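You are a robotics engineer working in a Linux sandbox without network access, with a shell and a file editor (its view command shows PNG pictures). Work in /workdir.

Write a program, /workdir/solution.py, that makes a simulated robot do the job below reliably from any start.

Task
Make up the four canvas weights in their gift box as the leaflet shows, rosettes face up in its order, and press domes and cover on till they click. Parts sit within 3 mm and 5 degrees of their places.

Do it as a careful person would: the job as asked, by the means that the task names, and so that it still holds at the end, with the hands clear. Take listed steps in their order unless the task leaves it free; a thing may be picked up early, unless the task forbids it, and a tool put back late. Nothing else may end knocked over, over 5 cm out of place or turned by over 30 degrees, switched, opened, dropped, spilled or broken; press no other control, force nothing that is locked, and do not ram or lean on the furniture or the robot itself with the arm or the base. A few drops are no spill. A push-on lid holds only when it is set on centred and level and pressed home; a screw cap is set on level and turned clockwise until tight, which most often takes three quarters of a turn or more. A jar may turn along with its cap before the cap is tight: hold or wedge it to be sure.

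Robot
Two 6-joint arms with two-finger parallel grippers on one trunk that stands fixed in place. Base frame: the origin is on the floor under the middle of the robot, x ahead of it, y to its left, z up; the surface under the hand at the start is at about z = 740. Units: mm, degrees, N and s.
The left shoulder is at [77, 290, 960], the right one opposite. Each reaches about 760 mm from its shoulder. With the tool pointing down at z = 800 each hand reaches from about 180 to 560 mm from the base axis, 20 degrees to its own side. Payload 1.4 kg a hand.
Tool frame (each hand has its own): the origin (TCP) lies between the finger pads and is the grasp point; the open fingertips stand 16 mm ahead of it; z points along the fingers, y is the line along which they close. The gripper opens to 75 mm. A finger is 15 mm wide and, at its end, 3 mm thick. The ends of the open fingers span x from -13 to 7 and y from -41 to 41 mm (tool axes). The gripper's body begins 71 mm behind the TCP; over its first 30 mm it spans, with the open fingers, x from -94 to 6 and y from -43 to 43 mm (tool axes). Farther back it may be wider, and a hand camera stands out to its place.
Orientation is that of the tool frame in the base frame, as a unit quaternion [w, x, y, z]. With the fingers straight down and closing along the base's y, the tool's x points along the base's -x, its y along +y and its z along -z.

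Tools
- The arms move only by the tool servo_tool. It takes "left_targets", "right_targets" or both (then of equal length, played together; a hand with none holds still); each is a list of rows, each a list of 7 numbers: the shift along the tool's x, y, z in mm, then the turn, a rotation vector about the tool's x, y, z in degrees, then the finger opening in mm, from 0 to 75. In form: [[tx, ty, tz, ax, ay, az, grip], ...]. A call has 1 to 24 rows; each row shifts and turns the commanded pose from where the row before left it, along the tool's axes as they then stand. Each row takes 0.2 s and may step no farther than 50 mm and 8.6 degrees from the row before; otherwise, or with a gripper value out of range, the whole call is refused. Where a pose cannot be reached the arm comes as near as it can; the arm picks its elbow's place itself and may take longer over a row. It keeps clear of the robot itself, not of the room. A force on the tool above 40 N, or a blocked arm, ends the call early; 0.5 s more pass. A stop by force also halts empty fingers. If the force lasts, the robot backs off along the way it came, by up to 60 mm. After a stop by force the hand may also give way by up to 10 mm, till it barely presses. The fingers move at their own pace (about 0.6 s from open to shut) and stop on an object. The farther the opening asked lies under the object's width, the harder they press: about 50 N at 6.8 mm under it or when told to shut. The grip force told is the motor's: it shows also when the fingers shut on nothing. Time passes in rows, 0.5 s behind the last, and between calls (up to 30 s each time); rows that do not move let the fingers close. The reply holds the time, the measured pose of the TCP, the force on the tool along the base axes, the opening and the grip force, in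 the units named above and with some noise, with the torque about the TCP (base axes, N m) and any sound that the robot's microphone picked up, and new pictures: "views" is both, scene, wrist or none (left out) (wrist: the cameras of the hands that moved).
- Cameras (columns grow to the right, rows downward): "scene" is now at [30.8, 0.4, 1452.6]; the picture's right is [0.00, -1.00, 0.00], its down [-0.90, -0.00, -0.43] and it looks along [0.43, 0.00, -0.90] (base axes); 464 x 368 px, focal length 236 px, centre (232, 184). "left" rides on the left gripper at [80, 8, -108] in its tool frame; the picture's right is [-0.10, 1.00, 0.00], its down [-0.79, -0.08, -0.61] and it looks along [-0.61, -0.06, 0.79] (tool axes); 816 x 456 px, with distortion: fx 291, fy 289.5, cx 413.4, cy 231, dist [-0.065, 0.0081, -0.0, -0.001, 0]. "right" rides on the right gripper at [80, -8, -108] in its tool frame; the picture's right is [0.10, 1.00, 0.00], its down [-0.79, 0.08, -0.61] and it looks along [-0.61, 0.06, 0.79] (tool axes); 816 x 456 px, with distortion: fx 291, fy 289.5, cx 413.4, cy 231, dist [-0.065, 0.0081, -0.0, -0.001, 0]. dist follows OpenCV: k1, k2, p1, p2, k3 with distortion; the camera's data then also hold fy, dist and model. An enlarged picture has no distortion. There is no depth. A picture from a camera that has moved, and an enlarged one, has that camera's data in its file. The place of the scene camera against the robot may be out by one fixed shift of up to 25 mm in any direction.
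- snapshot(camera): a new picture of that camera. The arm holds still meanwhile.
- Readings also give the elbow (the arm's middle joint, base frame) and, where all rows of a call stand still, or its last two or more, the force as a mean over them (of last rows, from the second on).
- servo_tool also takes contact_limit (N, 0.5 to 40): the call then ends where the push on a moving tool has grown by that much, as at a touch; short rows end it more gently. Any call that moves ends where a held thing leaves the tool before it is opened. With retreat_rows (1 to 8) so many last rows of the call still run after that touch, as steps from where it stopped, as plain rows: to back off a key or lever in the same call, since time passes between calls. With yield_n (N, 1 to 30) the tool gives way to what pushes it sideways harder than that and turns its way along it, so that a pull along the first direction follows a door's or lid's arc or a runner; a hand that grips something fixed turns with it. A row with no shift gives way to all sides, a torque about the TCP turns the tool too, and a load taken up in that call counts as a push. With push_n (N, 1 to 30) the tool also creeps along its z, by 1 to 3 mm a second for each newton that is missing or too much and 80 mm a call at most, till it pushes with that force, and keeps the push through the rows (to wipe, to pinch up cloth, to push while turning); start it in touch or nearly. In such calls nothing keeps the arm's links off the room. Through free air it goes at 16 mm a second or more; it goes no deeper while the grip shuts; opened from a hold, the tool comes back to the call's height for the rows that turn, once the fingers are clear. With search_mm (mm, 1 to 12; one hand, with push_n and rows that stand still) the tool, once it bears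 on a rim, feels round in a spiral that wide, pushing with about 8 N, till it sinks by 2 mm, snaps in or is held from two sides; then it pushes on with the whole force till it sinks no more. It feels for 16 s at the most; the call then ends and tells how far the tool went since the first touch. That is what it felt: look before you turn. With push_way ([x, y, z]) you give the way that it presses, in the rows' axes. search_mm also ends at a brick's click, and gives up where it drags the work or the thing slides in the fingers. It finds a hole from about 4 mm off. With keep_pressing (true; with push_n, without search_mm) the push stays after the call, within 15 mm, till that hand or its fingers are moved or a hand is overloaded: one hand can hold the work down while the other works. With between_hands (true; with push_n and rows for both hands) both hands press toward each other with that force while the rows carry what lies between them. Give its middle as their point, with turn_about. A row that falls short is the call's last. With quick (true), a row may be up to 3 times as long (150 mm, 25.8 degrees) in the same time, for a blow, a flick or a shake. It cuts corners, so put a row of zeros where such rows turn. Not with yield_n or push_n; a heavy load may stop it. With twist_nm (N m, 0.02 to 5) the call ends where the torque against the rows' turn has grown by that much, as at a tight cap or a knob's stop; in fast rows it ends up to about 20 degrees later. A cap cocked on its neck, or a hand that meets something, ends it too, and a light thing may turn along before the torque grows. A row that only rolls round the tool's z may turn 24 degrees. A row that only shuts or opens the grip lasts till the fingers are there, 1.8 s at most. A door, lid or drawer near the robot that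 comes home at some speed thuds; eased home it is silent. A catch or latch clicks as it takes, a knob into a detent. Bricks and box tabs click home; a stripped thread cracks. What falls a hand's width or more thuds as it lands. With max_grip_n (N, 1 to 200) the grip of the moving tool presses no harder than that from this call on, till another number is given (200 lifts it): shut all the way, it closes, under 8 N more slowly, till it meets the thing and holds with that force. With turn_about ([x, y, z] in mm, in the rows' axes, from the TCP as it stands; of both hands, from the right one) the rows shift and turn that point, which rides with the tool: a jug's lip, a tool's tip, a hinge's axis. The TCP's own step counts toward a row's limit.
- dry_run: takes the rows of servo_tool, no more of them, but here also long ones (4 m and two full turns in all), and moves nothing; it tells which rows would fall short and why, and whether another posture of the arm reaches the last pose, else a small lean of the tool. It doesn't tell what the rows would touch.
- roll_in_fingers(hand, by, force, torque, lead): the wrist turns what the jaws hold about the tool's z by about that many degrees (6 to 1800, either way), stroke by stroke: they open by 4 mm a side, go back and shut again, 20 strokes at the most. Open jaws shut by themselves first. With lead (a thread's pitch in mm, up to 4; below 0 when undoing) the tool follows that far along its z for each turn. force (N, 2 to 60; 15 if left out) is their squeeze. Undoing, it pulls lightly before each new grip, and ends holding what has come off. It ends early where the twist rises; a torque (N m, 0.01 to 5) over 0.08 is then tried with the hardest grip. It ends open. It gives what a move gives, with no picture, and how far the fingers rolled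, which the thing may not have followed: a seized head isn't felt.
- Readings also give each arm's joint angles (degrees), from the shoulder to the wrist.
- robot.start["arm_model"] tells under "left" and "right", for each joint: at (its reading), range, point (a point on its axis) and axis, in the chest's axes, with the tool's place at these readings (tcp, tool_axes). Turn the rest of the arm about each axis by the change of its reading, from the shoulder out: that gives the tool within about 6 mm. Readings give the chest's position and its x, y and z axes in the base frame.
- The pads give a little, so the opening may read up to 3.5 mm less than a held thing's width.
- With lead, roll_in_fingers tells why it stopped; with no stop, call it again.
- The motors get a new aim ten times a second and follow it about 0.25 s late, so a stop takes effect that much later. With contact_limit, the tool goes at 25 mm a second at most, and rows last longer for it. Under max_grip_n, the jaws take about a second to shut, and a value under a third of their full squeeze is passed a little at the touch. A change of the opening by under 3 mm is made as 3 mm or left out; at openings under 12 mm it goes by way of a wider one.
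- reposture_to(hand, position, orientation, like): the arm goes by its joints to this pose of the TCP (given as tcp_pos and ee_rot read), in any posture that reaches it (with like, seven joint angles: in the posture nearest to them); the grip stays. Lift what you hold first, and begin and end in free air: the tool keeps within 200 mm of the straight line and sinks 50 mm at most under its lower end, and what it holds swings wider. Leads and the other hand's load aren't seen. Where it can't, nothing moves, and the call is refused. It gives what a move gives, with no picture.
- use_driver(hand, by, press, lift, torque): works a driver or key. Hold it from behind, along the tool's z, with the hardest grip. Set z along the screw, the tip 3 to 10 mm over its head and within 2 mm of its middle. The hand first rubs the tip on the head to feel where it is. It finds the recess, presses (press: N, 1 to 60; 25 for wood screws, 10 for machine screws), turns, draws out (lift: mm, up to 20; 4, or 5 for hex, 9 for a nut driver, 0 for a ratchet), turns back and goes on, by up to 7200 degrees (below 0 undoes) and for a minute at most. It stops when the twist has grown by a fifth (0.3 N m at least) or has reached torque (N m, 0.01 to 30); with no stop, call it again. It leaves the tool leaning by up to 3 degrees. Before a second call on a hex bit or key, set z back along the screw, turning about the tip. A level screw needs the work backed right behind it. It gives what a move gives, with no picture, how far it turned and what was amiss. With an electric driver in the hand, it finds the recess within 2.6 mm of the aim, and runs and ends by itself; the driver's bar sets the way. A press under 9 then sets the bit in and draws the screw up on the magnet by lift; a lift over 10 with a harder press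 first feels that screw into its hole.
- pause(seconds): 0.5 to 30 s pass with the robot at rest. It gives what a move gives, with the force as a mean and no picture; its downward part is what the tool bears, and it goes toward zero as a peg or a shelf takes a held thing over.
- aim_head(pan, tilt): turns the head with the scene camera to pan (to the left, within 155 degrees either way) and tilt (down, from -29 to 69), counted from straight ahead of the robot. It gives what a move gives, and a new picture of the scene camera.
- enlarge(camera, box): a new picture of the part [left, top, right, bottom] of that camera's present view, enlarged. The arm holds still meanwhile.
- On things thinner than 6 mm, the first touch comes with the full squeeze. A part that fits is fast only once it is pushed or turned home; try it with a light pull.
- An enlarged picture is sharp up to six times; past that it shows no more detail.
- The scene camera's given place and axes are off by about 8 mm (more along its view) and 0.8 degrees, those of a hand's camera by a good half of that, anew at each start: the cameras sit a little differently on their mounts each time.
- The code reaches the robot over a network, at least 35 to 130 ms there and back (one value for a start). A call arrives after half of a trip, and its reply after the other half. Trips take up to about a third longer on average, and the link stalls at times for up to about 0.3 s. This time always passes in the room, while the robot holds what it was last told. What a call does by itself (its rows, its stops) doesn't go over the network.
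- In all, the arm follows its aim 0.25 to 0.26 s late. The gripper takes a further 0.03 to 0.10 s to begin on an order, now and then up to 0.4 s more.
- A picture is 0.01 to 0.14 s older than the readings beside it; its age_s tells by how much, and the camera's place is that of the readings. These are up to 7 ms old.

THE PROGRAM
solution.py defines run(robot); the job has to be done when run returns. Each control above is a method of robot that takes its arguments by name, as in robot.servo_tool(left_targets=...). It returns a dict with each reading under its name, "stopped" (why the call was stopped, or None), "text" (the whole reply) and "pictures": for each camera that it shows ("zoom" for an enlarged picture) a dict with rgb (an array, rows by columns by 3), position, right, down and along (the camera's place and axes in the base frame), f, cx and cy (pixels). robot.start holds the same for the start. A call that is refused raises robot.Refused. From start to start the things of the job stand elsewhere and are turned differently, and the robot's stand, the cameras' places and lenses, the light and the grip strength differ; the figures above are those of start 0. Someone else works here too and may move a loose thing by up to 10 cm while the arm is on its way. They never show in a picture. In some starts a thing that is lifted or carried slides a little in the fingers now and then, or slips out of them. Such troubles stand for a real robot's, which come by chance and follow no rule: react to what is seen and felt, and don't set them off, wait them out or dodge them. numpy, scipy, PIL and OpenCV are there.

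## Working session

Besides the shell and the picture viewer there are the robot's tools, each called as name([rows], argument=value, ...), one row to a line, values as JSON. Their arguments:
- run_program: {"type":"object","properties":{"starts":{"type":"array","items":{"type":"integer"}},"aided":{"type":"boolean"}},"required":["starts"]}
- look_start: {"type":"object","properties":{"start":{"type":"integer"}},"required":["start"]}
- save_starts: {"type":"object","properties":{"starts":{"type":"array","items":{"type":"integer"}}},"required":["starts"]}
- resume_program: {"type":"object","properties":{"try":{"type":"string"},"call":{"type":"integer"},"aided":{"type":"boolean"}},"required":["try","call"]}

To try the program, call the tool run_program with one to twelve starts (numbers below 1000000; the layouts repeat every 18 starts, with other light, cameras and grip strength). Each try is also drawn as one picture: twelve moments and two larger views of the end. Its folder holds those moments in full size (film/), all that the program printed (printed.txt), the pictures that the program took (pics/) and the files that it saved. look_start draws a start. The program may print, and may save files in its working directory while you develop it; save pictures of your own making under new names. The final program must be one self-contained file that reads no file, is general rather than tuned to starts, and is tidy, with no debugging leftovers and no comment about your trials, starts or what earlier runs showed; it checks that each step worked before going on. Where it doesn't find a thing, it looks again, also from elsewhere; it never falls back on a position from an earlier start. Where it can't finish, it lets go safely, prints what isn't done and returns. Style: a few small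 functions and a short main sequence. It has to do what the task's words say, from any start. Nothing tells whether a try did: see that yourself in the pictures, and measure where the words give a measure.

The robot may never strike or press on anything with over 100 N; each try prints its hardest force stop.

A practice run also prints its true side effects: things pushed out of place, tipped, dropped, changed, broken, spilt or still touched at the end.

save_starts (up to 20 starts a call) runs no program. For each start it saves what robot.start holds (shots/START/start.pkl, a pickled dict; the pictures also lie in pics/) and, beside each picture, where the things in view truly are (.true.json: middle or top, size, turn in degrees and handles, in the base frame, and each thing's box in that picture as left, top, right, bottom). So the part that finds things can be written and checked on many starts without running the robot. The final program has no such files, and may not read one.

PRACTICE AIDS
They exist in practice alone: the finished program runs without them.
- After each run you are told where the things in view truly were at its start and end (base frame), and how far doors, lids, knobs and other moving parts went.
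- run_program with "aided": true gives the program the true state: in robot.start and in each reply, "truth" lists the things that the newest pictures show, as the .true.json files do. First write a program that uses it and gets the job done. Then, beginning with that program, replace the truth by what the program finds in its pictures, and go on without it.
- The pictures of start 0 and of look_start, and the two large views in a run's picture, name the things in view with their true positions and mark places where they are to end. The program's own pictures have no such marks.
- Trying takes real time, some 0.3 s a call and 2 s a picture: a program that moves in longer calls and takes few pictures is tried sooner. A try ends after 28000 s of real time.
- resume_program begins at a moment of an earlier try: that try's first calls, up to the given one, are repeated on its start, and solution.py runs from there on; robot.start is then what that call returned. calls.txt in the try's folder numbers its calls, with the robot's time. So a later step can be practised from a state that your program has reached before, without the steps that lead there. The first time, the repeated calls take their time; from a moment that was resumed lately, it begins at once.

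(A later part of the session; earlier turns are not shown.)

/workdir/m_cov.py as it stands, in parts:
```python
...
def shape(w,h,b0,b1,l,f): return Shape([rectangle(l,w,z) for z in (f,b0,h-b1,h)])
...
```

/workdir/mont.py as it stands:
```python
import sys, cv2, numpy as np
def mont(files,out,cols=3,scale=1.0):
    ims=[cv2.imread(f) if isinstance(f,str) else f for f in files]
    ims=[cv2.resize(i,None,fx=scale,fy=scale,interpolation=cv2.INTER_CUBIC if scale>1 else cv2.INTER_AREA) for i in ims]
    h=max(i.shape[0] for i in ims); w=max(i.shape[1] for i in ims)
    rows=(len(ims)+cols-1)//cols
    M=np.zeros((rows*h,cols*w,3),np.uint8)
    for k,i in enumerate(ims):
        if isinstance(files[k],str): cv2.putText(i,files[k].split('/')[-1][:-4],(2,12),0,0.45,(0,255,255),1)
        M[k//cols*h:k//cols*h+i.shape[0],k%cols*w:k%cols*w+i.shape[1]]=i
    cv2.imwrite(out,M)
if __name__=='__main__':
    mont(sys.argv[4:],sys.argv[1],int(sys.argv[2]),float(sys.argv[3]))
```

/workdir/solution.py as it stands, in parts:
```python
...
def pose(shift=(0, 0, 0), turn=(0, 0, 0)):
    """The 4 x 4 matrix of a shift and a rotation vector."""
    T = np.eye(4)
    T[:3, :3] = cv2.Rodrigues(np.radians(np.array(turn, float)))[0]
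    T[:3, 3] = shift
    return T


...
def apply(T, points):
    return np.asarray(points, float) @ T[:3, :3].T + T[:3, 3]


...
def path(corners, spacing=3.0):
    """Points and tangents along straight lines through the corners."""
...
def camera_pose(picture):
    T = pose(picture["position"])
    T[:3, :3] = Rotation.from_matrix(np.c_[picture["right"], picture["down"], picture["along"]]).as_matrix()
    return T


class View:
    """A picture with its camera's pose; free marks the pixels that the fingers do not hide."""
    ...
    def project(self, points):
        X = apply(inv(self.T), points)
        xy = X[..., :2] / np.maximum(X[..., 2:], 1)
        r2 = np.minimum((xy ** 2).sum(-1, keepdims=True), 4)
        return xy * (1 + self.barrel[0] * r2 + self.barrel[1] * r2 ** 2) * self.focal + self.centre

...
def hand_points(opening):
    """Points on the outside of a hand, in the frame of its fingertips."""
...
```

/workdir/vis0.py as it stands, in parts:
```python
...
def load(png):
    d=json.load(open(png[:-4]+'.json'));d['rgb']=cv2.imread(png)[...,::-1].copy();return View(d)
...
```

View /tmp/m.jpg

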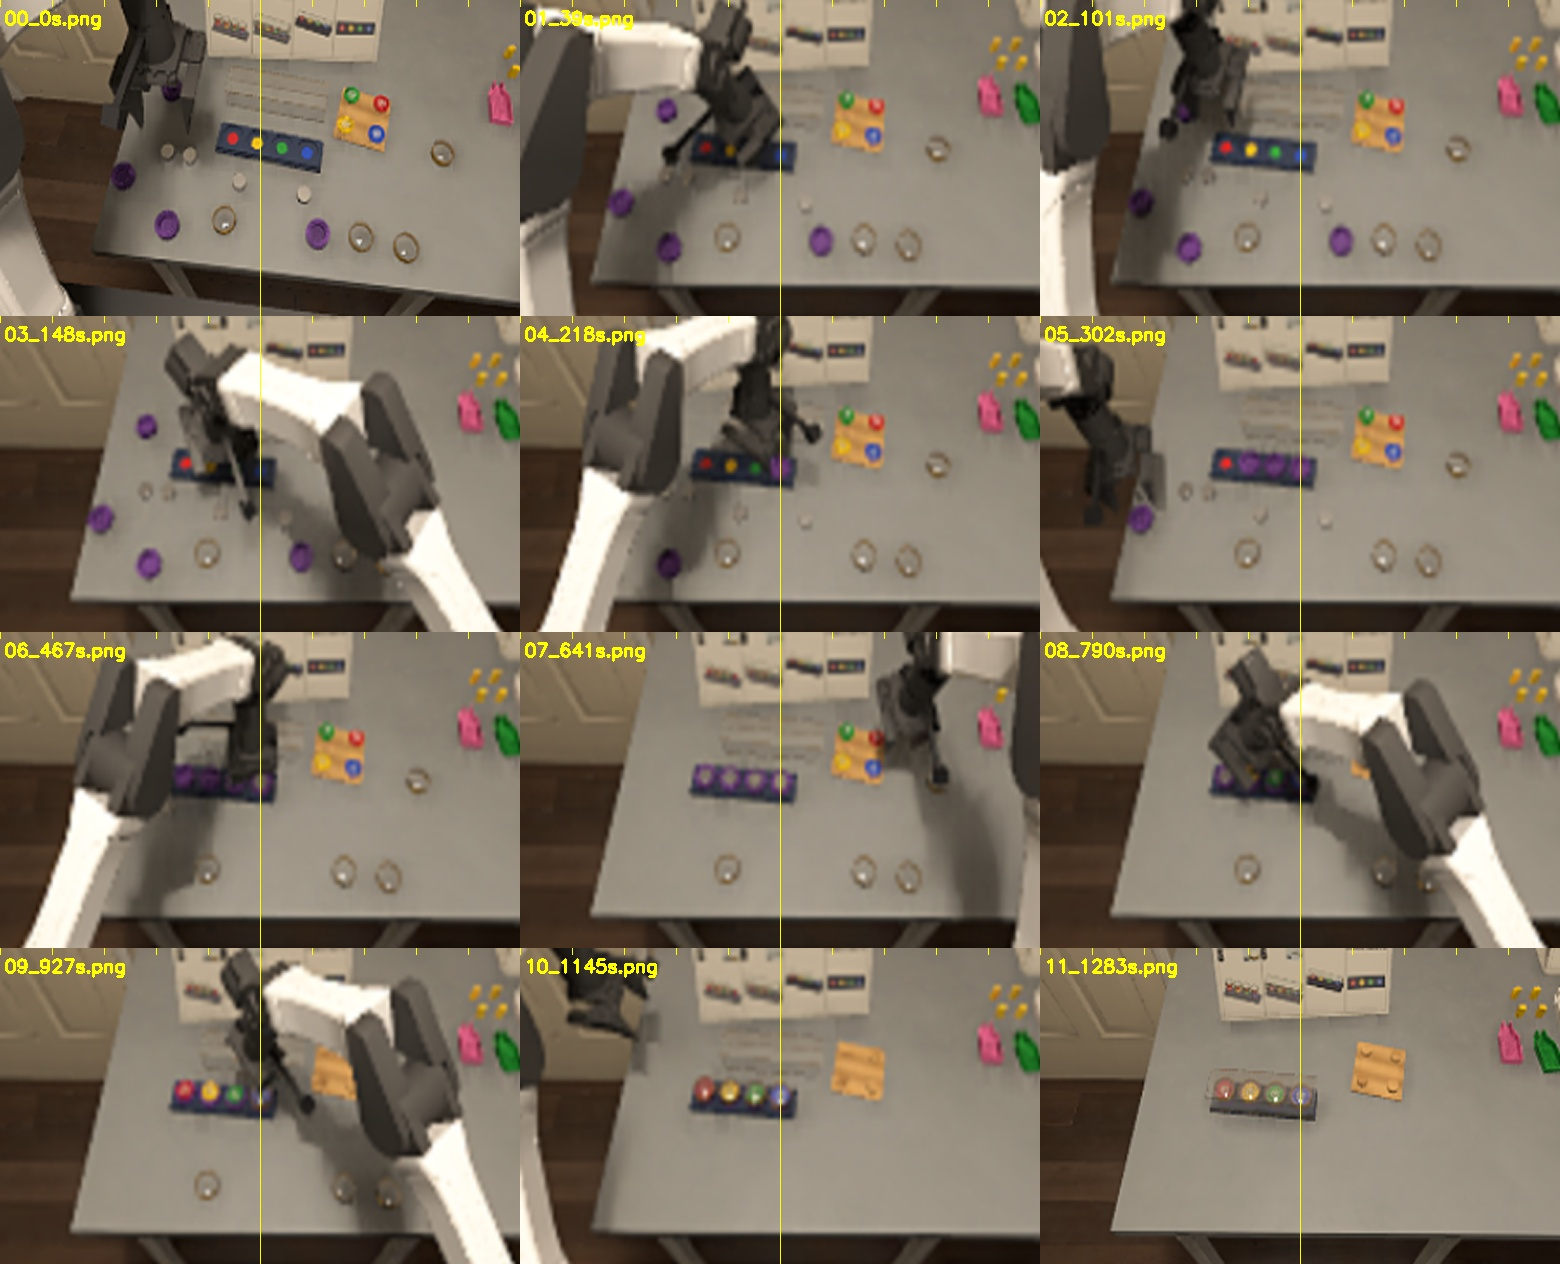

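```bash
cd /workdir; P=runs/061_start97/pics; python3 - <<'E'
import json,glob
for f in sorted(glob.glob('/workdir/runs/061_start97/pics/*.json'))[:22]:
    d=json.load(open(f)); print(f.split('/')[-1], [round(v) for v in d['position']], {k:d[k] for k in d if k in('time','age_s','camera')})
E
python3 mont.py /tmp/m.jpg 3 0.6 $P/000_scene.png $P/007_scene.png $P/010_zoom.png $P/020_zoom.png $P/021_zoom.png $P/025_zoom.png $P/028_zoom.png $P/032_zoom.png $P/035_zoom.png
```

```text
000_left.json [277, 225, 1064] {'age_s': 0.041}
000_right.json [271, -492, 1062] {'age_s': 0.024}
000_scene.json [36, 8, 1457] {'age_s': 0.039}
007_scene.json [38, 0, 1459] {'age_s': 0.045}
008_zoom.json [38, 0, 1459] {'age_s': 0.046}
009_zoom.json [38, 0, 1459] {'age_s': 0.039}
010_zoom.json [38, 0, 1459] {'age_s': 0.022}
011_zoom.json [38, 0, 1459] {'age_s': 0.016}
012_zoom.json [38, 0, 1459] {'age_s': 0.043}
013_zoom.json [38, 0, 1459] {'age_s': 0.016}
014_zoom.json [38, 0, 1459] {'age_s': 0.043}
015_zoom.json [38, 0, 1459] {'age_s': 0.026}
020_zoom.json [368, 135, 922] {'age_s': 0.014}
021_zoom.json [368, 135, 922] {'age_s': 0.025}
025_zoom.json [361, 40, 939] {'age_s': 0.035}
028_zoom.json [296, 81, 894] {'age_s': 0.015}
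032_zoom.json [381, 205, 892] {'age_s': 0.023}
035_zoom.json [452, 182, 936] {'age_s': 0.043}
039_zoom.json [358, 136, 929] {'age_s': 0.035}
048_zoom.json [351, -14, 928] {'age_s': 0.025}
049_zoom.json [351, -14, 928] {'age_s': 0.035}
053_zoom.json [434, -46, 894] {'age_s': 0.022}
```

View /tmp/m.jpg

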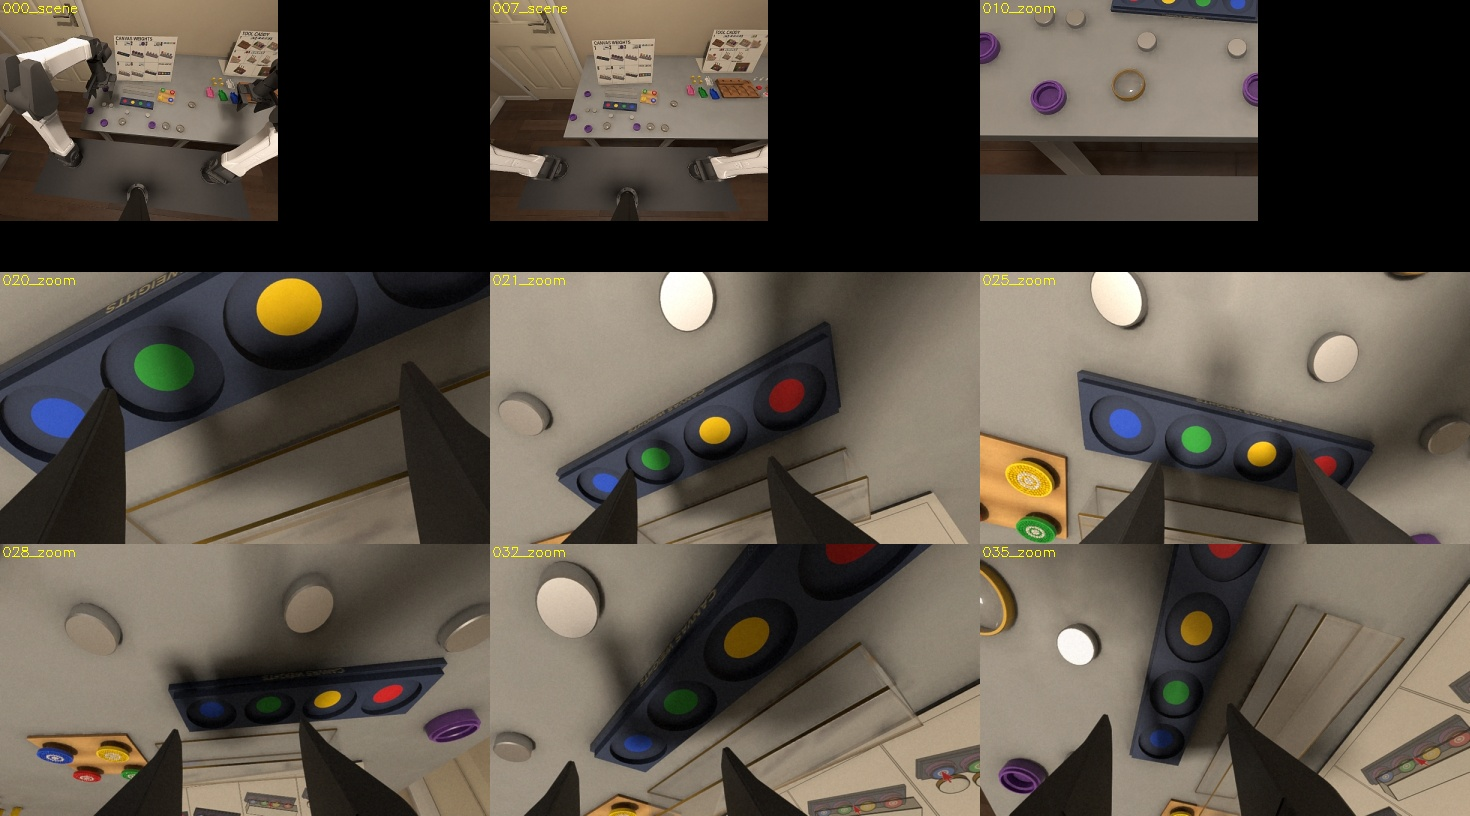

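```bash
cd /workdir; sed -n 900,1290p solution.py
```

```text
            if cost < best.cost:
                best = plan._replace(cost=cost)
        return best

    def access(self, arms, part):
        """The easiest way to bring a hand over a part in the box; the hand that is there already is preferred."""
        arms = sorted(arms, key=lambda arm: norm(arm.tip[:3, 3] - self.box[:3, 3]))
        plan = self.plan(arms[:1], part)
        if plan.cost > 6:
            other = self.plan(arms[1:], part)
            plan = other if other.cost + 6 < plan.cost else plan
        if plan.arm is None:
            raise Trouble("the box is out of reach")
        return plan

    def free_spots(self):
        """Bare places on the table, nearest to the box first."""
        bare = self.chart.share("grey", 0, 45, 0)
        spots = [np.array([x, y, TABLE]) for x, y in product(range(240, 541, 30), range(-300, 301, 30))]
        spots = [spot for spot in spots if sample(bare, self.chart.project(spot)[None, None]) > 0.95] + self.vacated
        spots = [spot for spot in spots if self.clearance(spot[None]) > 42]
        return sorted(spots, key=lambda spot: norm(spot - self.box[:3, 3]))

    def seat(self, name, pocket):
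        """Where a part belongs, in the frame of the box: in the pocket, or on the shell that stands in it."""
        shell = self.shell_in(pocket)
        return pose((*(shell.T[:2, 3] if shell else (pocket, 0)), KINDS[name].seat))

    def cover_seat(self):
        return self.box @ pose(UP * KINDS["cover"].seat)

    def over_seat(self, name, pocket):
        """Where the foot of a part first meets its seat."""
        return (self.box @ self.seat(name, pocket))[:3, 3] + UP * KINDS[name].rim

    def shell_in(self, pocket):
        return next((part for part in self.placed if part.name == "shell" and abs(part.T[0, 3] - pocket) < 10), None)

    def lying(self, name):
        return [part for part in self.loose if part.name == name]

    def missing(self, name):
        """How many parts of this name are neither known to lie loose nor in their places."""
        return max(0, KINDS[name].count - sum(part.name == name for part in self.loose + self.placed))

# ---------------------------------------------------------------- getting ready

def box_on_chart(chart, shape, before=np.eye(4)):
    """The box's pose on a chart of the head camera, the same way round as before, or None."""
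    box = find_box(chart)
    if box is None:
        return None
    box = box @ pose(turn=UP * 180 * (box[:3, 0] @ before[:3, 0] < 0))
    poses = box @ variations((24, 24, 30, 0, 0, 2), (1.5, 1.5, 10, 1, 1, 1))
    return match(chart, shape, poses, (10, 10, 15, 0.5, 0.5, 2), step=2, count=1, reaches=(3, 2, 2, 2))[0]


def box_shift(before, after):
    return norm(apply(after, BOX.points) - apply(before, BOX.points), axis=1).max()


def colour_order(chart, box):
    """The colours of the dots in the pockets, which are those of the leaflet's rosettes."""
    shares = [{colour: chart.tinted(colour, apply(box, circle(7, 10, x)[:, :3])) for colour in COLOURS} for x in POCKETS]
    return max(permutations(COLOURS), key=lambda order: sum(share[colour] for share, colour in zip(shares, order)))


def box_by_dots(view, box, order):
    """The box's pose from its coloured dots, in a view that may be some degrees out."""
    chart = Map([view], box[:2, 3] - 190, box[:2, 3] + 190)
    dots, pixels = [], []
    for colour, x in zip(order, POCKETS):
        for _, T in chart.peaks(chart.share(colour, 0, 12, 10) * (chart.share("navy", 17, 26, 12) > 0.4), 0.55, 10)[:1]:
            dots.append((x, 0, 10))
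            pixels.append(view.project(T[:3, 3]))
    if len(dots) < 3:
        return None

    def misses(x):
        return np.r_[(view.project(apply(box @ pose(x[:3], x[3:]), dots)) - pixels).ravel() / 3, x / (15, 15, 15, 2.5, 2.5, 2.5)]
    x = least_squares(misses, np.zeros(6), loss="soft_l1").x
    return box @ pose(x[:3], x[3:])


def lookout(arm, table, point, roll, tilt):
    """A pose well above the table from which the hand's camera faces the point, or None."""
    azimuth = azimuth_of(point - arm.pivots[0]) + roll
    for distance in (230, 280, 330):
        T = hand_pose((0, 0, 0), azimuth, tilt)
        T[:3, 3] = point + 35 * heading(azimuth) - apply(T, CAMERA + distance * np.array([-0.61, 0, 0.79]))
        T[2, 3] = max(T[2, 3], TABLE + 75)
        if arm.strain(T) < 6 and table.clearance(apply(T, hand_points(75))) > 30:
            return T
    return None


def calibrate(arm, table, order, trust):
    """Looks at the box from several sides to learn the errors of the arm's readings."""
    sights, fingers = [], False
    for roll, tilt in ((0, 10), (45, 0), (25, 25), (-25, 25), (-45, 0), (0, -10), (20, 5), (-20, 5)):
        goal = lookout(arm, table, table.box[:3, 3], roll, tilt)
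        if goal is None or fingers and len(sights) > 5:
            continue
        arm.travel(goal, TABLE + 75)
        fingers = fingers or arm.find_fingers()
        view = arm.look(apply(table.box, list(product((-160, 160), (-70, 70), (0, 16)))))
        arm.white = view.table_colour() if arm.white is None else arm.white
        box = box_by_dots(view, table.box, order) if fingers else None
        if box is None:
            continue
        poses = box @ variations((3, 3, 9, 4, 0, 0), (1.5, 1.5, 1.5, 2, 1, 1))
        box, support = match(view, BOX, poses, (20, 20, 20, 4, 4, 4), step=1.5, reaches=(3, 2, 1.5, 1, 0.7, 0.5))
        if support > 0.6:
            sights.append((arm.q, inv(arm.tip) @ box))
            table.box = arm.calibrate(sights, table.box, trust)
    return len(sights) > 2


def locate(table, arm, part, reach):
    """Measures a loose part that lies within reach of where it is thought to be. False if it is not there."""
    shape, others = part.kind.shape, [(table.assembly(), table.box)]
    if part.name == "cover":
        view = arm.look(apply(part.T, COVER_BLOCK))
        poses = part.T @ variations((reach, reach, 3, 0, 0, reach / 3), (1, 1, 1, 1, 1, 0.5))
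        part.T, support = match(view, shape, poses, (3, 3, 2, 0.5, 0.3, 1))
        return support > 0.42
    view = arm.look(around(part.T[:3, 3], part.kind.radius + reach + 8))
    lean, T, support = 3 if part.askew() else 0.3, part.T, 0
    for drop in (0, STAND / 2, STAND) if part.name in COLOURS and reach > 5 else (0,):
        if support < 0.75:
            poses = raised(part.T, -drop) @ variations((reach, reach, min(reach, 4), 0, 0, 0), 1)
            T, support = best_of([(T, support), match(view, shape, poses, (3, 3, 1.5, lean, lean, 0.01), others)])
    looks = likeness(view, part.name, T)
    if support + 0.2 * looks > 0.65:
        part.T = T if part.askew() else level(T)
    return support + 0.2 * looks > 0.65


class Job:
    def __init__(self, robot):
        self.arms = [Arm(robot, side) for side in ("left", "right")]
        self.table = Table(robot)
        self.order = self.load = self.heard = self.brought = None

    def use(self, arm):
        """Takes every other arm out of the way."""
        for other in self.arms:
            if other is not arm:
                other.park()
        return arm

    def get_ready(self):
        """Finds the box, reads its order of colours, calibrates the arms and maps the table."""
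        table = self.table
        self.use(None)
        for tilt in (60, 60, 55, 65, 60):
            table.aim_head(tilt)
            chart = table.head_chart(table.head_pictures())
            before = box_on_chart(chart, BOX)
            if before is None:
                continue
            self.order, table.box = colour_order(chart, before), level(before, TABLE)
            table.find_leaflet(chart)
            arms = sorted(self.arms, key=lambda arm: norm(arm.pivots[0, :2] - before[:2, 3]))
            done = all(calibrate(self.use(arm), table, self.order, trust) for arm, trust in zip(arms, (30, 0.5)))
            self.use(None)
            pictures = table.head_pictures()
            seen = box_on_chart(table.head_chart(pictures), BOX, before)
            if done and seen is not None and box_shift(before, seen) < 3:
                table.correction = level(table.box) @ inv(level(seen))
                return self.map_table(table.head_chart(pictures))
        raise Trouble("the cameras do not make out the box")

    def map_table(self, chart):
        table = self.table
        table.chart, table.loose, table.vacated = chart, [], []
        table.find_leaflet(chart)
        table.loose = [part for part in table.find_parts(chart) if sum(norm(part.T[:2, 3] - blank) < 20 for blank in table.blanks) < 2]
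        table.head_view()

    def survey(self):
        """Maps the table anew with the arms out of the way."""
        table = self.table
        self.use(None)
        chart = table.head_chart(table.head_pictures())
        seen = box_on_chart(chart, table.assembly(), table.box)
        if seen is not None and box_shift(table.box, seen) > 5:
            table.box = level(seen, TABLE)
        self.map_table(chart)

    def account_for(self, name):
        if self.table.missing(name):
            self.survey()

    def search(self, name):
        """The loose parts of this name. If none is known, the hands' cameras look over the table for one."""
        table = self.table
        for arm, (x, y) in product(self.arms, ((330, 20), (300, 300), (560, 350), (580, 60))):
            point = np.array([x, y * arm.sign, TABLE])
            goal = None if table.lying(name) else lookout(arm, table, point, 0, 10)
            if goal is not None:
                self.use(arm).travel(goal, TABLE + 75)
                chart = Map([arm.look()], point[:2] - 220, point[:2] + 220)
                table.loose += [part for part in table.find_parts(chart, [name])
                                if locate(table, arm, part, 12) and not table.on_box(part.T[:3, 3])]
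        if not table.lying(name):
            raise Trouble(f"no {name} part is in sight")
        return table.lying(name)

    def find_again(self, arm, part, reach):
        """Measures a loose part anew."""
        if not locate(self.table, arm, part, reach):
            self.doubt(part, "is not where it was")

    def doubt(self, part, reason):
        """Gives up this go at a part. A place that has failed twice is left off the map."""
        self.table.blanks.append(part.T[:2, 3])
        raise Trouble(f"the {part.name} part {reason}")

    def free_hands(self):
        """Opens fingers that have shut on nothing or lost their part. False while a part is carried."""
        if self.load and self.load.in_fingers():
            return False
        self.load = None
        for arm in self.arms:
            if arm.opening == 0:
                arm.release()
        return True

    def persist(self, rounds, step, *details):
        """Repeats a step until it reports that its part is home. After trouble it takes stock as soon as the hands are free."""
        trouble, self.heard, self.brought = None, self.snaps(), False
        for _ in range(rounds):
            try:
                if self.free_hands() and trouble:
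                    self.survey()
                    trouble = None
                if step(self, *details):
                    return
            except (Trouble, self.table.robot.Refused) as error:
                trouble = error
                for arm in self.arms:
                    arm.shunned.append(arm.tip)
        raise Trouble(trouble or "a part does not get into its place")

    def snaps(self):
        return sum(arm.snaps for arm in self.arms)

    def lift(self, arm, part, holder):
        """Shuts the fingers on a part and lifts it a little."""
        arm.anchor(arm.read)
        arm.grip(0, GRIP)
        load = holder(arm, part)
        load.check()
        self.load = load
        self.table.loose.remove(part)
        if part.name not in COLOURS:
            self.table.vacated.append(np.r_[part.T[:2, 3], TABLE])
        arm.glide(raised(arm.tip, 15), step=5)
        load.check()

    def let_go(self):
        arm, self.load = self.load.arm, None
        arm.release()


# ---------------------------------------------------------------- holding and pressing

class Load:
    """A round part between the fingers; held is its pose in the frame of the fingertips."""

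    def __init__(self, arm, part):
        self.arm, self.part, self.tries = arm, part, 0
        T = inv(arm.tip) @ part.T
        self.held = pose(T[:3, 3] * (1, 0, 1), (0, np.degrees(np.arctan2(T[0, 2], T[2, 2])), 0))

    @property
    def T(self):
        return self.arm.tip @ self.held

    @property
    def tilt(self):
        """The tilt of the hand at which the part is level."""
        return np.degrees(np.arctan2(self.held[2, 0], -self.held[2, 2]))

    def hand(self, T):
        """The pose of the fingertips that puts the part at T."""
        return T @ inv(self.held)

    def overhang(self):
        """How far the fingertips reach below the part's foot."""
        return -apply(inv(self.held), [(-6, 0, 0), (6, 0, 0)])[:, 2].min()

    def shapes(self):
        return [(self.part.kind.shape, self.T)]

    def in_fingers(self):
        return abs(self.arm.width + 1 - 2 * self.part.kind.radius) < 3.5

    def check(self):
        if not self.in_fingers():
            raise Trouble(f"the {self.part.name} part is not in the fingers")

    def measure(self, view=None):
        """Measures how the part sits between the fingers."""
        self.check()
        shape = self.part.kind.shape
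        view = view or self.arm.look(around(self.T[:3, 3], 40, 10, 25))
        best = (self.T, 0.0)
        for reach in ((3, 1, 4, 0, 6, 0), (14, 0, 14, 0, 42, 0)):
            if best[1] < 0.7:
                poses = self.T @ variations(reach, (1, 1, 1, 1, 3, 1))
                best = best_of([best, match(view, shape, poses, (2, 0.4, 2, 0.4, 3, 0.01), count=5)])
        if best[1] < 0.4:
            raise Trouble(f"the {self.part.name} part cannot be made out in the fingers")
        self.held = inv(self.arm.tip) @ best[0]


def touch(arm, goal):
    """Sets the fingertips lightly on something."""
    arm.anchor(arm.read)
    arm.grip(12)
    arm.settle(raised(goal, 6), (1.5, 2.5))
    arm.lean_on([raised(goal, 3), goal, goal], 4)


def rub(arm, goal, way):
    """Slides what lies under the fingertips along this way."""
    touch(arm, goal)
    arm.lean_on([pose(way * share) @ goal for share in (0.3, 0.6, 0.9, 1.2, 1.4, 1.4)], 4)
    arm.rise(20)


def draw_back(arm, goal):
    """Eases a push and lifts the fingertips off."""
    arm.lean_on([goal] * 2, 2)
    arm.glide(raised(goal, 25), step=8)


def press_home(arm, goal):
    """Presses on a part harder and harder until it clicks. False if it does not."""
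    snaps = arm.snaps
    touch(arm, goal)
    for force in range(8, 33, 3):
        if arm.snaps == snaps:
            arm.lean_on([goal] * 3, force)
    draw_back(arm, goal)
    return arm.snaps > snaps


def rock(arm, goal, way):
    """Sets shut fingers on the high edge of a wedged part and draws it along this way until it rocks upright."""
    arm.grip(0, 10)
    arm.settle(raised(goal, 5), (1.5, 2))
    arm.settle(raised(goal, 1), (0.8, 1))
    arm.lean_on([goal] * 2, 4)
    first = arm.tip
    for aside in (1, 2, 3, 3.5, 4, 4.5, 5, 5.5, 6):
        if norm((arm.tip - first)[:3, 3]) < 6.5:
            arm.lean_on([goal] * 2, 6, aside * way)
    draw_back(arm, goal)


# ---------------------------------------------------------------- shells, slugs, discs and domes

def install(job, name, pocket):
    """One go at getting a round part into its place. True once it is seen to sit there."""
    table = job.table
    if not job.load:
        if (job.brought or table.missing(name)) and confirm(job, name, pocket):
            table.placed.append(Part(name, table.seat(name, pocket)))
            return True
        fetch(job, name, pocket)
    return deliver(job, pocket)


def fetch(job, name, pocket):
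    """Picks up a part of this name: one that has gone astray on the box, else the one that lies toward the pocket."""
    table, goal = job.table, job.table.over_seat(name, pocket)
    parts = sorted(job.search(name), key=lambda part: part.T[1, 3])
    parts = [part for part in parts if table.on_box(part.T[:3, 3])] or parts
    rank = sum(table.over_seat(name, x)[1] < goal[1] for x in POCKETS if x > pocket)
    part = parts[min(rank, len(parts) - 1)]
    plan = table.plan(job.arms, part, goal, relay=15)
    if plan.arm is None:
        job.doubt(part, "is out of reach")
    pick(job, plan, part)


def pick(job, plan, part):
    """Grips a part and lifts it."""
```

```bash
cd /workdir; sed -n 1290,1654p solution.py
```

```text
    """Grips a part and lifts it."""
    table, arm, kind = job.table, job.use(plan.arm), part.kind

    def hand(height):
        return hand_pose(part.T[:3, 3] + UP * height, plan.azimuth, plan.tilt)
    on_box = table.on_box(part.T[:3, 3])
    floor = table.box[2, 3] + kind.floor if on_box else TABLE
    dip = 5.5 * np.sin(np.radians(abs(plan.tilt)))
    grip = max(kind.grip + dip / 2, floor + 0.5 + dip - part.T[2, 3])
    arm.opening = table.opening(kind, part.T[:3, 3])
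    arm.travel(hand(kind.height + 20), CARRY)
    job.find_again(arm, part, 5 if on_box else 18)
    arm.settle(hand(kind.height + 6), (3, 3))
    for _ in range(3):
        arm.settle(hand(grip), (1.5, kind.leeway))
        job.find_again(arm, part, 3)
        miss = (arm.tip - hand(grip))[:3, 3]
        if norm(miss[:2]) < 2.5 and abs(miss[2]) < kind.leeway + 0.4:
            break
    if norm(miss[:2]) > 4 or abs(miss[2]) > kind.leeway + 1.2:
        raise Trouble(f"the fingers do not get round the {part.name} part")
    job.lift(arm, part, Load)
    job.load.measure()


def deliver(job, pocket):
    """Lets the carried part into its seat, or sets it down where it can be gripped better."""
    load, table = job.load, job.table
    part, kind, arm = load.part, load.part.kind, job.use(load.arm)
    plan = table.grip_at(arm, load.tilt, kind, pose(table.over_seat(part.name, pocket)))
    load.tries += 1
    if plan.cost > 15 or load.tries > 2 or load.overhang() > 6:
        return set_down(job, table.over_seat(part.name, pocket))

    def place(height):
        """The pose of the part at this height over the rim of its seat, or as low as the fingertips allow."""
        lowest = kind.floor + 1 + load.overhang() - kind.seat - kind.rim
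        return pose(table.over_seat(part.name, pocket) + UP * max(height, lowest), UP * plan.azimuth)
    job.brought = True
    arm.travel(load.hand(place(18)), CARRY)
    for attempt in range(9):
        view = arm.look(around(place(0)[:3, 3], 50, 15, 25))
        load.measure(view)
        table.track_box(view, load.shapes())
        table.track_shell(view, pocket, load.shapes())
        miss = (load.T - place(DROP))[:3, 3]
        if norm(miss[:2]) < kind.play + 0.1 * attempt and miss[2] < 0.6 + 0.2 * attempt:
            return job.let_go()
        if not arm.settle(load.hand(place(DROP)), (kind.play - 0.1, 0.8), [load.held[:3, 3]]):
            arm.rise(7)
    raise Trouble(f"the {part.name} part does not come to rest over its seat")


def set_down(job, goal=None):
    """Puts the carried part on a bare place from which it can be brought to goal."""
    load, table, options = job.load, job.table, []
    tilt = np.clip(load.tilt, min(TILTS), max(TILTS))
    for spot in table.free_spots():
        plan = table.grip_at(load.arm, tilt, load.part.kind, pose(spot))
        if plan.cost < np.inf:
            onward = 0 if goal is None else table.plan(job.arms, Part(load.part.name, pose(spot)), goal).cost
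            options.append((plan.cost + min(onward, 50), *spot, plan.azimuth))
        if options and (min(options)[0] < 2 or len(options) > 10):
            break
    if not options:
        raise Trouble(f"there is no room to set the {load.part.name} part down")
    _, *spot, azimuth = min(options)
    hand = hand_pose(spot, azimuth, tilt)
    hand[:3, 3] += spot - (hand @ load.held)[:3, 3]
    lowest = apply(hand, [*apply(load.held, load.part.kind.shape.points), (-6, 0, 0), (6, 0, 0)])[:, 2].min()
    hand = raised(hand, TABLE + 1 - lowest)
    load.arm.travel(raised(hand, 12), CARRY)
    load.arm.settle(hand, (3, 1.2))
    load.check()
    table.loose.append(Part(load.part.name, pose(spot)))
    job.let_go()


def confirm(job, name, pocket):
    """Sees to it that a part lying at its seat sits home in it. False if there is none, or if it has to be gripped anew."""
    table, kind = job.table, KINDS[name]
    plan = table.access(job.arms, Part(name, pose(table.over_seat(name, pocket))))
    arm = job.use(plan.arm)

    def hand(T, height=0):
        return hand_pose(apply(T, UP * kind.height) + UP * height, plan.azimuth, plan.tilt)
    for attempt in range(4):
        arm.opening = 75
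        above = hand(table.box @ table.seat(name, pocket), 24)
        arm.travel(above, above[2, 3] if norm(arm.tip[:2, 3] - above[:2, 3]) < 20 else CARRY)
        T = inspect(table, arm, name, pocket)
        if T is None:
            job.account_for(name)
            return False
        seat = table.box @ table.seat(name, pocket)
        astray = inv(seat) @ T
        if name == "dome" and job.snaps() > job.heard:
            return True
        way = heading(azimuth_of((seat - T)[:3, 3]))
        if norm(astray[:2, 3]) < 2.5 and astray[2, 3] < kind.proud and lean_of(astray) < kind.lean:
            if name != "dome" or press_home(arm, hand(T)):
                return True
        elif attempt == 3 or norm(astray[:2, 3]) > 6:
            break
        elif name == "slug" and attempt > 0 and lean_of(astray) > kind.lean:
            uphill = -heading(azimuth_of(T[:3, 2]))
            rock(arm, pose(11.5 * uphill) @ hand(T, 4.5) @ pose((-4.5 * np.sign(plan.tilt), 0, 0)), uphill)
        else:
            rub(arm, pose(-19 * way * (name == "shell")) @ hand(T), way * (3 + norm(astray[:2, 3])))
    if name == "slug" and astray[2, 3] < 8:
        raise Trouble("a slug is wedged in its shell")
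    table.loose.append(Part(name, T))
    return False


def inspect(table, arm, name, pocket):
    """The pose of the part that lies in or by this seat, or None."""
    view = arm.look(around(table.over_seat(name, pocket), 50, 15, 25))
    table.track_box(view, [(KINDS[name].shape, table.box @ table.seat(name, pocket))])
    return part_at_seat(view, name, table.box @ table.seat(name, pocket), [(table.assembly(), table.box)])


def part_at_seat(view, name, seat, others):
    """The pose of a part of this name that the view shows in the seat, else caught on its rim, else near it; or None."""
    shape, rim, spread = KINDS[name].shape, KINDS[name].rim, (2, 2, 2, 4, 4, 0.01)
    above = raised(seat, 0.75 * rim)
    caught = above @ variations((8, 8, 0.6 * rim, 12, 12, 0), (1, 1, 0.2 * rim, 6, 6, 1))
    if name == "slug":
        shape, spread = SLUG_FACE, (0.7, 0.7, 0.5, 3, 3, 0.01)
        caught = np.array([seat @ pose(11 * UP, 19 * heading(azimuth)) @ pose(-6 * UP) for azimuth in range(0, 360, 5)])
    best = (0.0, None)
    for poses, step, doubt, enough in ((seat @ variations((1, 1, 0, 0, 0, 0), 1), 1, 0, 2), (caught, 1, 0.07, 1.75),
                                       (above @ variations((18, 18, 6, 32, 32, 0), (1.5, 1.5, 2, 8, 8, 1)), 1.5, 0.14, 1.45)):
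        if best[0] > enough:
            break
        T, support = match(view, shape, poses, spread, others, step, 6 if doubt else 1)
        looks = likeness(view, name, T)
        if support + looks - doubt > best[0] and support > 0.45 and looks > 0.5:
            best = (support + looks - doubt, T)
    return best[1]


# ---------------------------------------------------------------- the cover

COVER_CARRY = 54
# The cover's way down: its height over the seat; then its shift along and across and its pitch and roll toward the leading corner.
ABOVE, OVER_DOMES, OVER_RIM = (46, 0, 0, 0, 0), (28, 0, 0, 1, 2), (17, 2.5, 1.7, 2.5, 3.5)
HOOKED, SNUG, SEATED = (12, 2.5, 1.7, 2.5, 3.5), (11, -2.5, -1.5, 2.5, 3.5), (0, 0, 0, 0, 0)
SWING_DOWN = ((6, -2.5, -0.7, 2.5, 0), (0, -2.5, 0, 2.5, 0), (-3, -1, 0, 0, 0))


class CoverLoad(Load):
    """The cover between the fingers. If they lean sideways, it keeps its pose unless it turns square to them."""

    def __init__(self, arm, part):
        super().__init__(arm, part)
        self.square, self.held = self.held, inv(arm.tip) @ part.T

    def in_fingers(self):
        return 56 < self.arm.width < 70

    def measure(self, views, search=False):
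        self.check()
        if self.arm.width < 60.5 and abs(self.held[1, 2]) > 0.08:
            self.held = self.square
        best = fit(views, COVER, self.T, (2, 1, 1, 1, 1, 0.5), reaches=(2, 1.5, 1, 0.7, 0.5))
        if search or best[1] < 0.5:
            poses = self.T @ variations((14, 2, 6, 0, 5, 0), (1, 2, 1.5, 1, 0.5, 1))
            best = best_of([best, match(views, COVER, poses, (2, 1, 2, 1, 1, 0.5))])
        if best[1] < 0.35:
            raise Trouble("the cover cannot be made out in the fingers")
        self.held = inv(self.arm.tip) @ best[0]


def cover_grips():
    """(awkwardness, pose of the fingertips on the cover) for grips across it, easiest first."""
    grips = []
    for along, tilt, side in product((0, -20, 20, -40, 40), (0, 10, -10, 20, -20, 30), (0, 7, -7, 14, -14, 20, -20)):
        drop = 30 * abs(np.sin(np.radians(side)))
        reach = drop + 18 - 0.45 * abs(side)
        middle = -np.tan(np.radians(side)) * (reach + drop) / 2
        grip = pose((along, 0, COVER_SIZE[2]), (side, 0, 0)) @ pose((0, middle, -reach), (0, 180 - tilt, 0))
        sight = apply(inv(grip), COVER_ENDS[1]) - CAMERA
        far_end_hidden = sight[2] < -0.6 * sight[0]
        grips.append((abs(along) / 15 + abs(tilt) / 10 + (side / 7) ** 2 + 6 * far_end_hidden, grip))
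    return sorted(grips, key=lambda grip: grip[0])


def cover_way(table, arm, cover, grip):
    """(cost, turn) of the easier way round in which the cover, held by this grip, is brought down on the box."""
    def cost(T):
        swing = abs(azimuth_of((inv(cover) @ T)[:3, 0]))
        strain = arm.strain(T @ grip) + arm.strain(raised(T, COVER_CARRY) @ grip) + 0.02 * swing
        return strain if strain == np.inf else strain + 0.1 * table.elbow_in_sight(arm, T @ grip)
    return min((cost(table.cover_seat() @ pose(turn=UP * turn)), turn) for turn in (0, 180))


def plan_cover(job, part):
    """(cost, arm, the cover's pose either way round, grip) of the easiest way to carry the cover to the box."""
    best = (np.inf, None, None, None)
    for (awkward, grip), arm, turn in product(cover_grips(), job.arms, (0, 180)):
        if awkward > best[0]:
            break
        T = part.T @ pose(turn=UP * turn)
        cost = awkward + job.table.cost(arm, T @ grip, 75, [part])
        if cost < best[0]:
            best = min(best, (cost + cover_way(job.table, arm, T, grip)[0], arm, T, grip), key=lambda plan: plan[0])
    return best


def close_box(job):
    """One go at getting the cover on. True once it is seen on the box and has clicked."""
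    if not job.load:
        if job.table.missing("cover") and confirm_cover(job):
            return True
        fetch_cover(job)
    return deliver_cover(job)


def fetch_cover(job):
    """Grips the cover and lifts it."""
    table, part = job.table, job.search("cover")[0]
    _, arm, T, grip = plan_cover(job, part)
    if arm is None:
        job.doubt(part, "is out of reach")
    job.use(None)
    table.head_view()
    part.T, arm.opening, above = T, 75, T @ grip @ pose(-50 * UP)
    arm.travel(above, max(above[2, 3], TABLE + 75))
    job.find_again(arm, part, 12)
    for back, within in ((30, (1.5, 3)), (0, (1.5, 2))):
        arm.settle(part.T @ grip @ pose(-back * UP), within)
        job.find_again(arm, part, 3)
    miss = twist(inv(part.T @ grip) @ arm.tip)
    if (abs(miss[:3]) > (15, 5, 5)).any():
        raise Trouble("the fingers do not get round the cover")
    job.lift(arm, part, CoverLoad)


def deliver_cover(job):
    """Brings the cover down on the box, trying one corner after another, and lets go."""
    load = job.load
    cost, turn = cover_way(job.table, job.use(load.arm), load.part.T, inv(load.held))
    load.tries += 1
    if cost == np.inf or load.tries > 1:
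        return put_back(job)
    for corner in ((1, 1), (-1, -1), (1, -1), (-1, 1)):
        if hook_on(job.table, load, turn, *corner) or job.snaps() > job.heard:
            return job.let_go()
    raise Trouble("the cover does not go down on the box")


def hook_on(table, load, turn, end, side):
    """Lowers the cover over the domes, hooks a corner over the rim of the box, draws it snug and swings the rest down.
    True if it is then seen to be down."""
    arm = load.arm

    def place(stage):
        height, along, across, pitch, roll = stage
        return table.cover_seat() @ pose(turn=UP * turn) @ pose((end * along, side * across, height), (-side * roll, end * pitch, 0))

    def miss(stage):
        """How far the cover's ends are seen to be from where they should be."""
        view = arm.look(apply(load.T, COVER_BLOCK))
        table.track_box(view)
        load.measure([view, table.head_view(arm)], search=stage == ABOVE)
        return apply(load.T, COVER_ENDS) - apply(place(stage), COVER_ENDS)

    def move(stage, within=1):
        arm.settle(load.hand(place(stage)), (within, within), apply(load.held, COVER_ENDS))
        return miss(stage)

    def centre(stage, within):
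        for attempt in range(1, 5):
            off = move(stage, within)
            if norm(off[:, :2], axis=1).max() < within + 0.4 * attempt:
                break
        return norm(off[:, :2], axis=1).max() < 4 and off[:, 2].mean() < 5
    above = load.hand(raised(place(SEATED), COVER_CARRY))
    arm.travel(above, above[2, 3])
    if not (centre(ABOVE, 2) and centre(OVER_DOMES, 1.5) and centre(OVER_RIM, 1)):
        return False
    move(HOOKED)
    move(SNUG)
    arm.glide(*(load.hand(place(stage)) for stage in SWING_DOWN), step=2)
    return miss(SEATED)[:, 2].max() < 6


def put_back(job):
    """Returns the cover to where it was picked up."""
    load, arm = job.load, job.load.arm
    above = load.hand(raised(load.part.T, COVER_CARRY + 8))
    arm.travel(above, above[2, 3])
    arm.settle(load.hand(raised(load.part.T, 1)), (2, 1.5))
    load.check()
    job.table.loose.append(load.part)
    job.let_go()


def confirm_cover(job):
    """Presses home a cover that sits on the box. False if there is none, or if it has to be gripped anew."""
    table = job.table
    for along in (0, -70, 70):
        plan = table.access(job.arms, Part("cover", table.cover_seat() @ pose((along, 0, 0))))
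        arm = job.use(plan.arm)

        def hand(height):
            return hand_pose(apply(table.cover_seat(), (along, 0, COVER_SIZE[2] + height)), plan.azimuth, plan.tilt)
        arm.opening = 75
        arm.travel(hand(40), hand(40)[2, 3])
        T = cover_on_box(table, arm)
        if T is None:
            job.account_for("cover")
            return False
        if job.snaps() > job.heard:
            return True
        miss = apply(T, COVER_ENDS) - apply(table.cover_seat(), COVER_ENDS)
        if norm(miss[:, :2], axis=1).max() > 8 or miss[:, 2].max() > KINDS["cover"].proud:
            break
        if press_home(arm, hand(1)):
            return True
    table.loose.append(Part("cover", T))
    return False


def cover_on_box(table, arm):
    """The pose of a cover that lies on the box, or None."""
    view, best = arm.look(apply(table.cover_seat(), COVER_BLOCK)), (None, 0.45)
    table.track_box(view)
    for height, reach, step, doubt in ((1, (0,) * 6, 1, 0), (4, (8, 8, 6, 8, 2, 2), (2, 1.5, 2, 4, 1, 1), 0.1),
                                       (20, (24, 24, 18, 0, 8, 8), (4, 3, 6, 1, 4, 2), 0.12)):
        if best[1] < 0.65:
            poses = raised(table.cover_seat(), height) @ variations(reach, step)
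            T, support = match(view, COVER, poses, (3, 3, 3, 4, 2, 1), step=np.max(step) / 2, reaches=(2.5, 1.5, 1, 0.7, 0.5))
            top = fit(view, COVER_TOP, T, (2, 2, 2, 2, 1, 1))[1]
            best = best_of([best, (T, (support - doubt) * (top > 0.58))])
    return best[0]


# ---------------------------------------------------------------- the job

def finish(job):
    """Sets down what is still in the fingers and takes the hands away."""
    for _ in range(2):
        try:
            if job.load and job.load.in_fingers():
                (put_back if job.load.part.name == "cover" else set_down)(job)
            return job.use(None)
        except (Trouble, job.table.robot.Refused) as trouble:
            print("While clearing the hands:", trouble)


def run(robot):
    job, stages = Job(robot), ["shells", "slugs", "discs", "domes", "cover"]
    try:
        job.get_ready()
        for names in (["shell"] * 4, ["slug"] * 4, job.order, ["dome"] * 4):
            for name, pocket in zip(names, POCKETS):
                job.persist(14, install, name, pocket)
            stages.pop(0)
        job.persist(9, close_box)
        print("The box is made up and closed.")
    except (Trouble, robot.Refused) as trouble:
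        print(f"Not done: {', '.join(stages)} ({trouble}).")
    finish(job)
```

```bash
cd /workdir; cat > /tmp/when.py <<'E'
import sys,json,glob,cv2,numpy as np
sys.path.insert(0,'/workdir')
import solution as S
from mont import mont
ims=[]
for n in ['010','011','021','025','028','032','035','039','049']:
    f=f'/workdir/runs/061_start97/pics/{n}_zoom'
    d=json.load(open(f+'.json')); im=cv2.imread(f+'.png'); d['rgb']=im
    v=S.View(d)
    for (x,y),c in (((469,61),(0,255,255)),((482,117),(255,0,255))):
        T=S.pose((x,y,740),(0,0,86))
        p=v.project(S.apply(T,[(-118,-30,8),(118,-30,8),(118,30,8),(-118,30,8)]))
        cv2.polylines(im,[p.astype(np.int32)],True,c,2)
    cv2.putText(im,n,(5,30),0,1,(0,255,0),2)
    ims.append(im)
mont(ims,'/tmp/m.jpg',3,0.6)
E
python3 /tmp/when.py; sed -n 14,34p runs/061_start97/calls.txt
```

```text
14 24.6 s servo_tool
15 26.3 s servo_tool
16 27.1 s reposture_to
17 27.2 s enlarge
18 27.5 s enlarge
19 30.7 s servo_tool
20 31.5 s reposture_to
21 31.5 s enlarge
22 34.7 s servo_tool
23 35.5 s reposture_to
24 35.6 s enlarge
25 39.3 s servo_tool
26 40.0 s reposture_to
27 40.1 s enlarge
28 43.1 s servo_tool
29 43.9 s reposture_to
30 44.0 s enlarge
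31 48.1 s servo_tool
32 48.9 s reposture_to
33 48.9 s enlarge
34 55.1 s servo_tool
```

View /tmp/m.jpg

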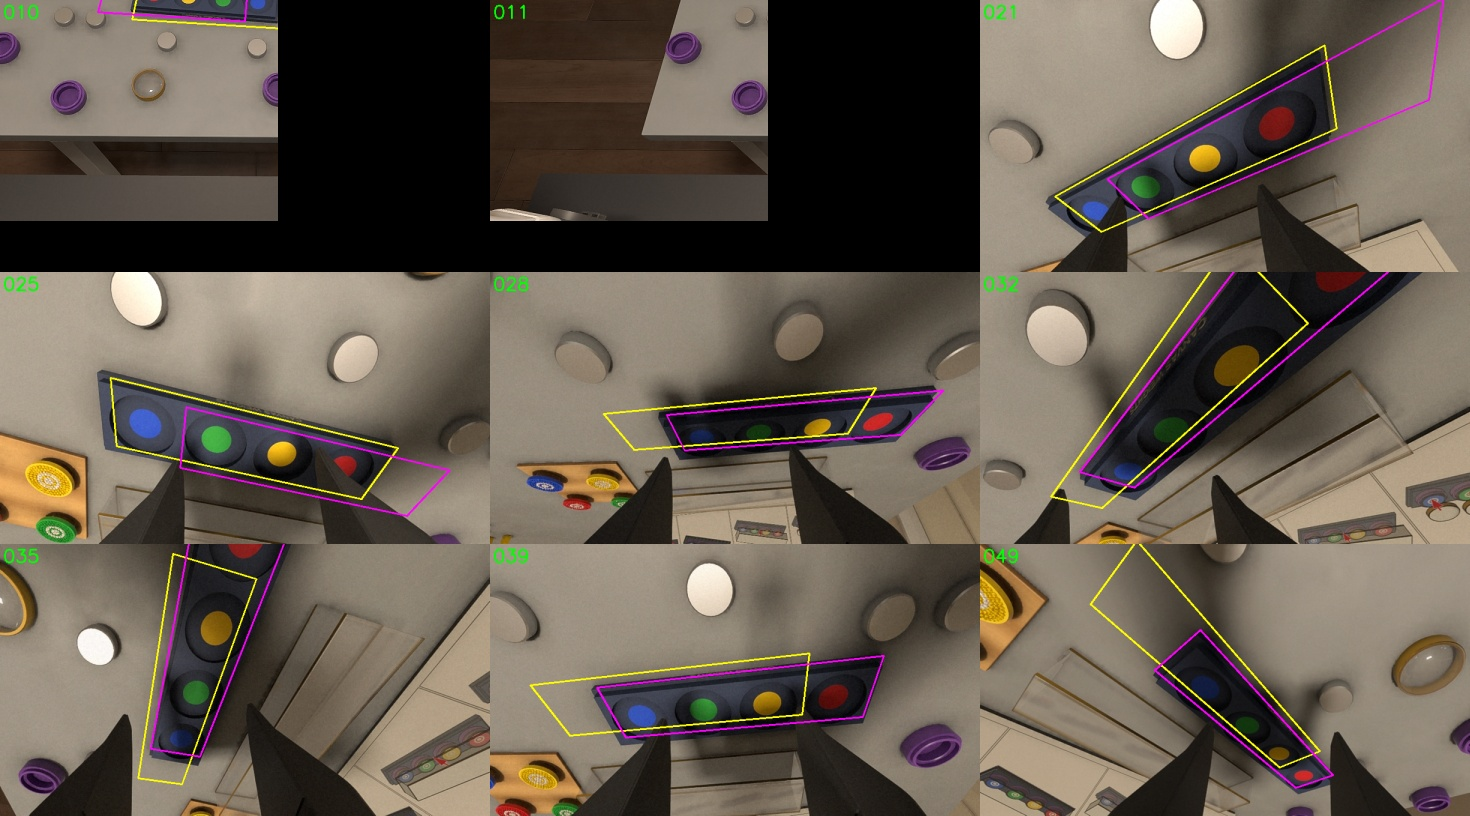

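```bash
cd /workdir; cat > /tmp/h.py <<'E'
import sys,json,numpy as np
sys.path.insert(0,'/workdir')
import solution as S
mount=np.eye(4); mount[:3,3]=(80,8,-108); 
from scipy.spatial.transform import Rotation as R
mount[:3,:3]=R.from_matrix(np.c_[(-.10,1,0),(-.79,-.08,-.61),(-.61,-.06,.79)]).as_matrix()
for n in ['021','025','028','032']:
    d=json.load(open(f'/workdir/runs/061_start97/pics/{n}_zoom.json'))
    T=S.camera_pose(d)@np.linalg.inv(mount)@S.TIP
    print(n,T[:3,3].round(), 'lowest hand point', S.apply(T,S.hand_points(75))[:,2].min().round())
E
python3 /tmp/h.py
python3 - <<'E'
import cv2,glob,sys
sys.path.insert(0,'/workdir')
from mont import mont
ims=[]
for s in (96,95):
  for f in sorted(glob.glob(f'/workdir/runs/061_start{s}/film/*.png')):
    i=cv2.imread(f); h,w=i.shape[:2]
    c=i[int(h*.30):int(h*.66),int(w*.27):int(w*.73)].copy()
    c=cv2.resize(c,(392,192),interpolation=cv2.INTER_CUBIC)
    cv2.putText(c,f'{s} '+f.split('/')[-1],(4,16),0,0.5,(0,255,255),1)
    ims.append(c)
mont(ims,'/tmp/m.jpg',4,1.0)
E
```

```text
021 [451.  78. 814.] lowest hand point 813.0
025 [442.  49. 816.] lowest hand point 814.0
028 [419.  59. 817.] lowest hand point 813.0
032 [445.  95. 818.] lowest hand point 816.0
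```

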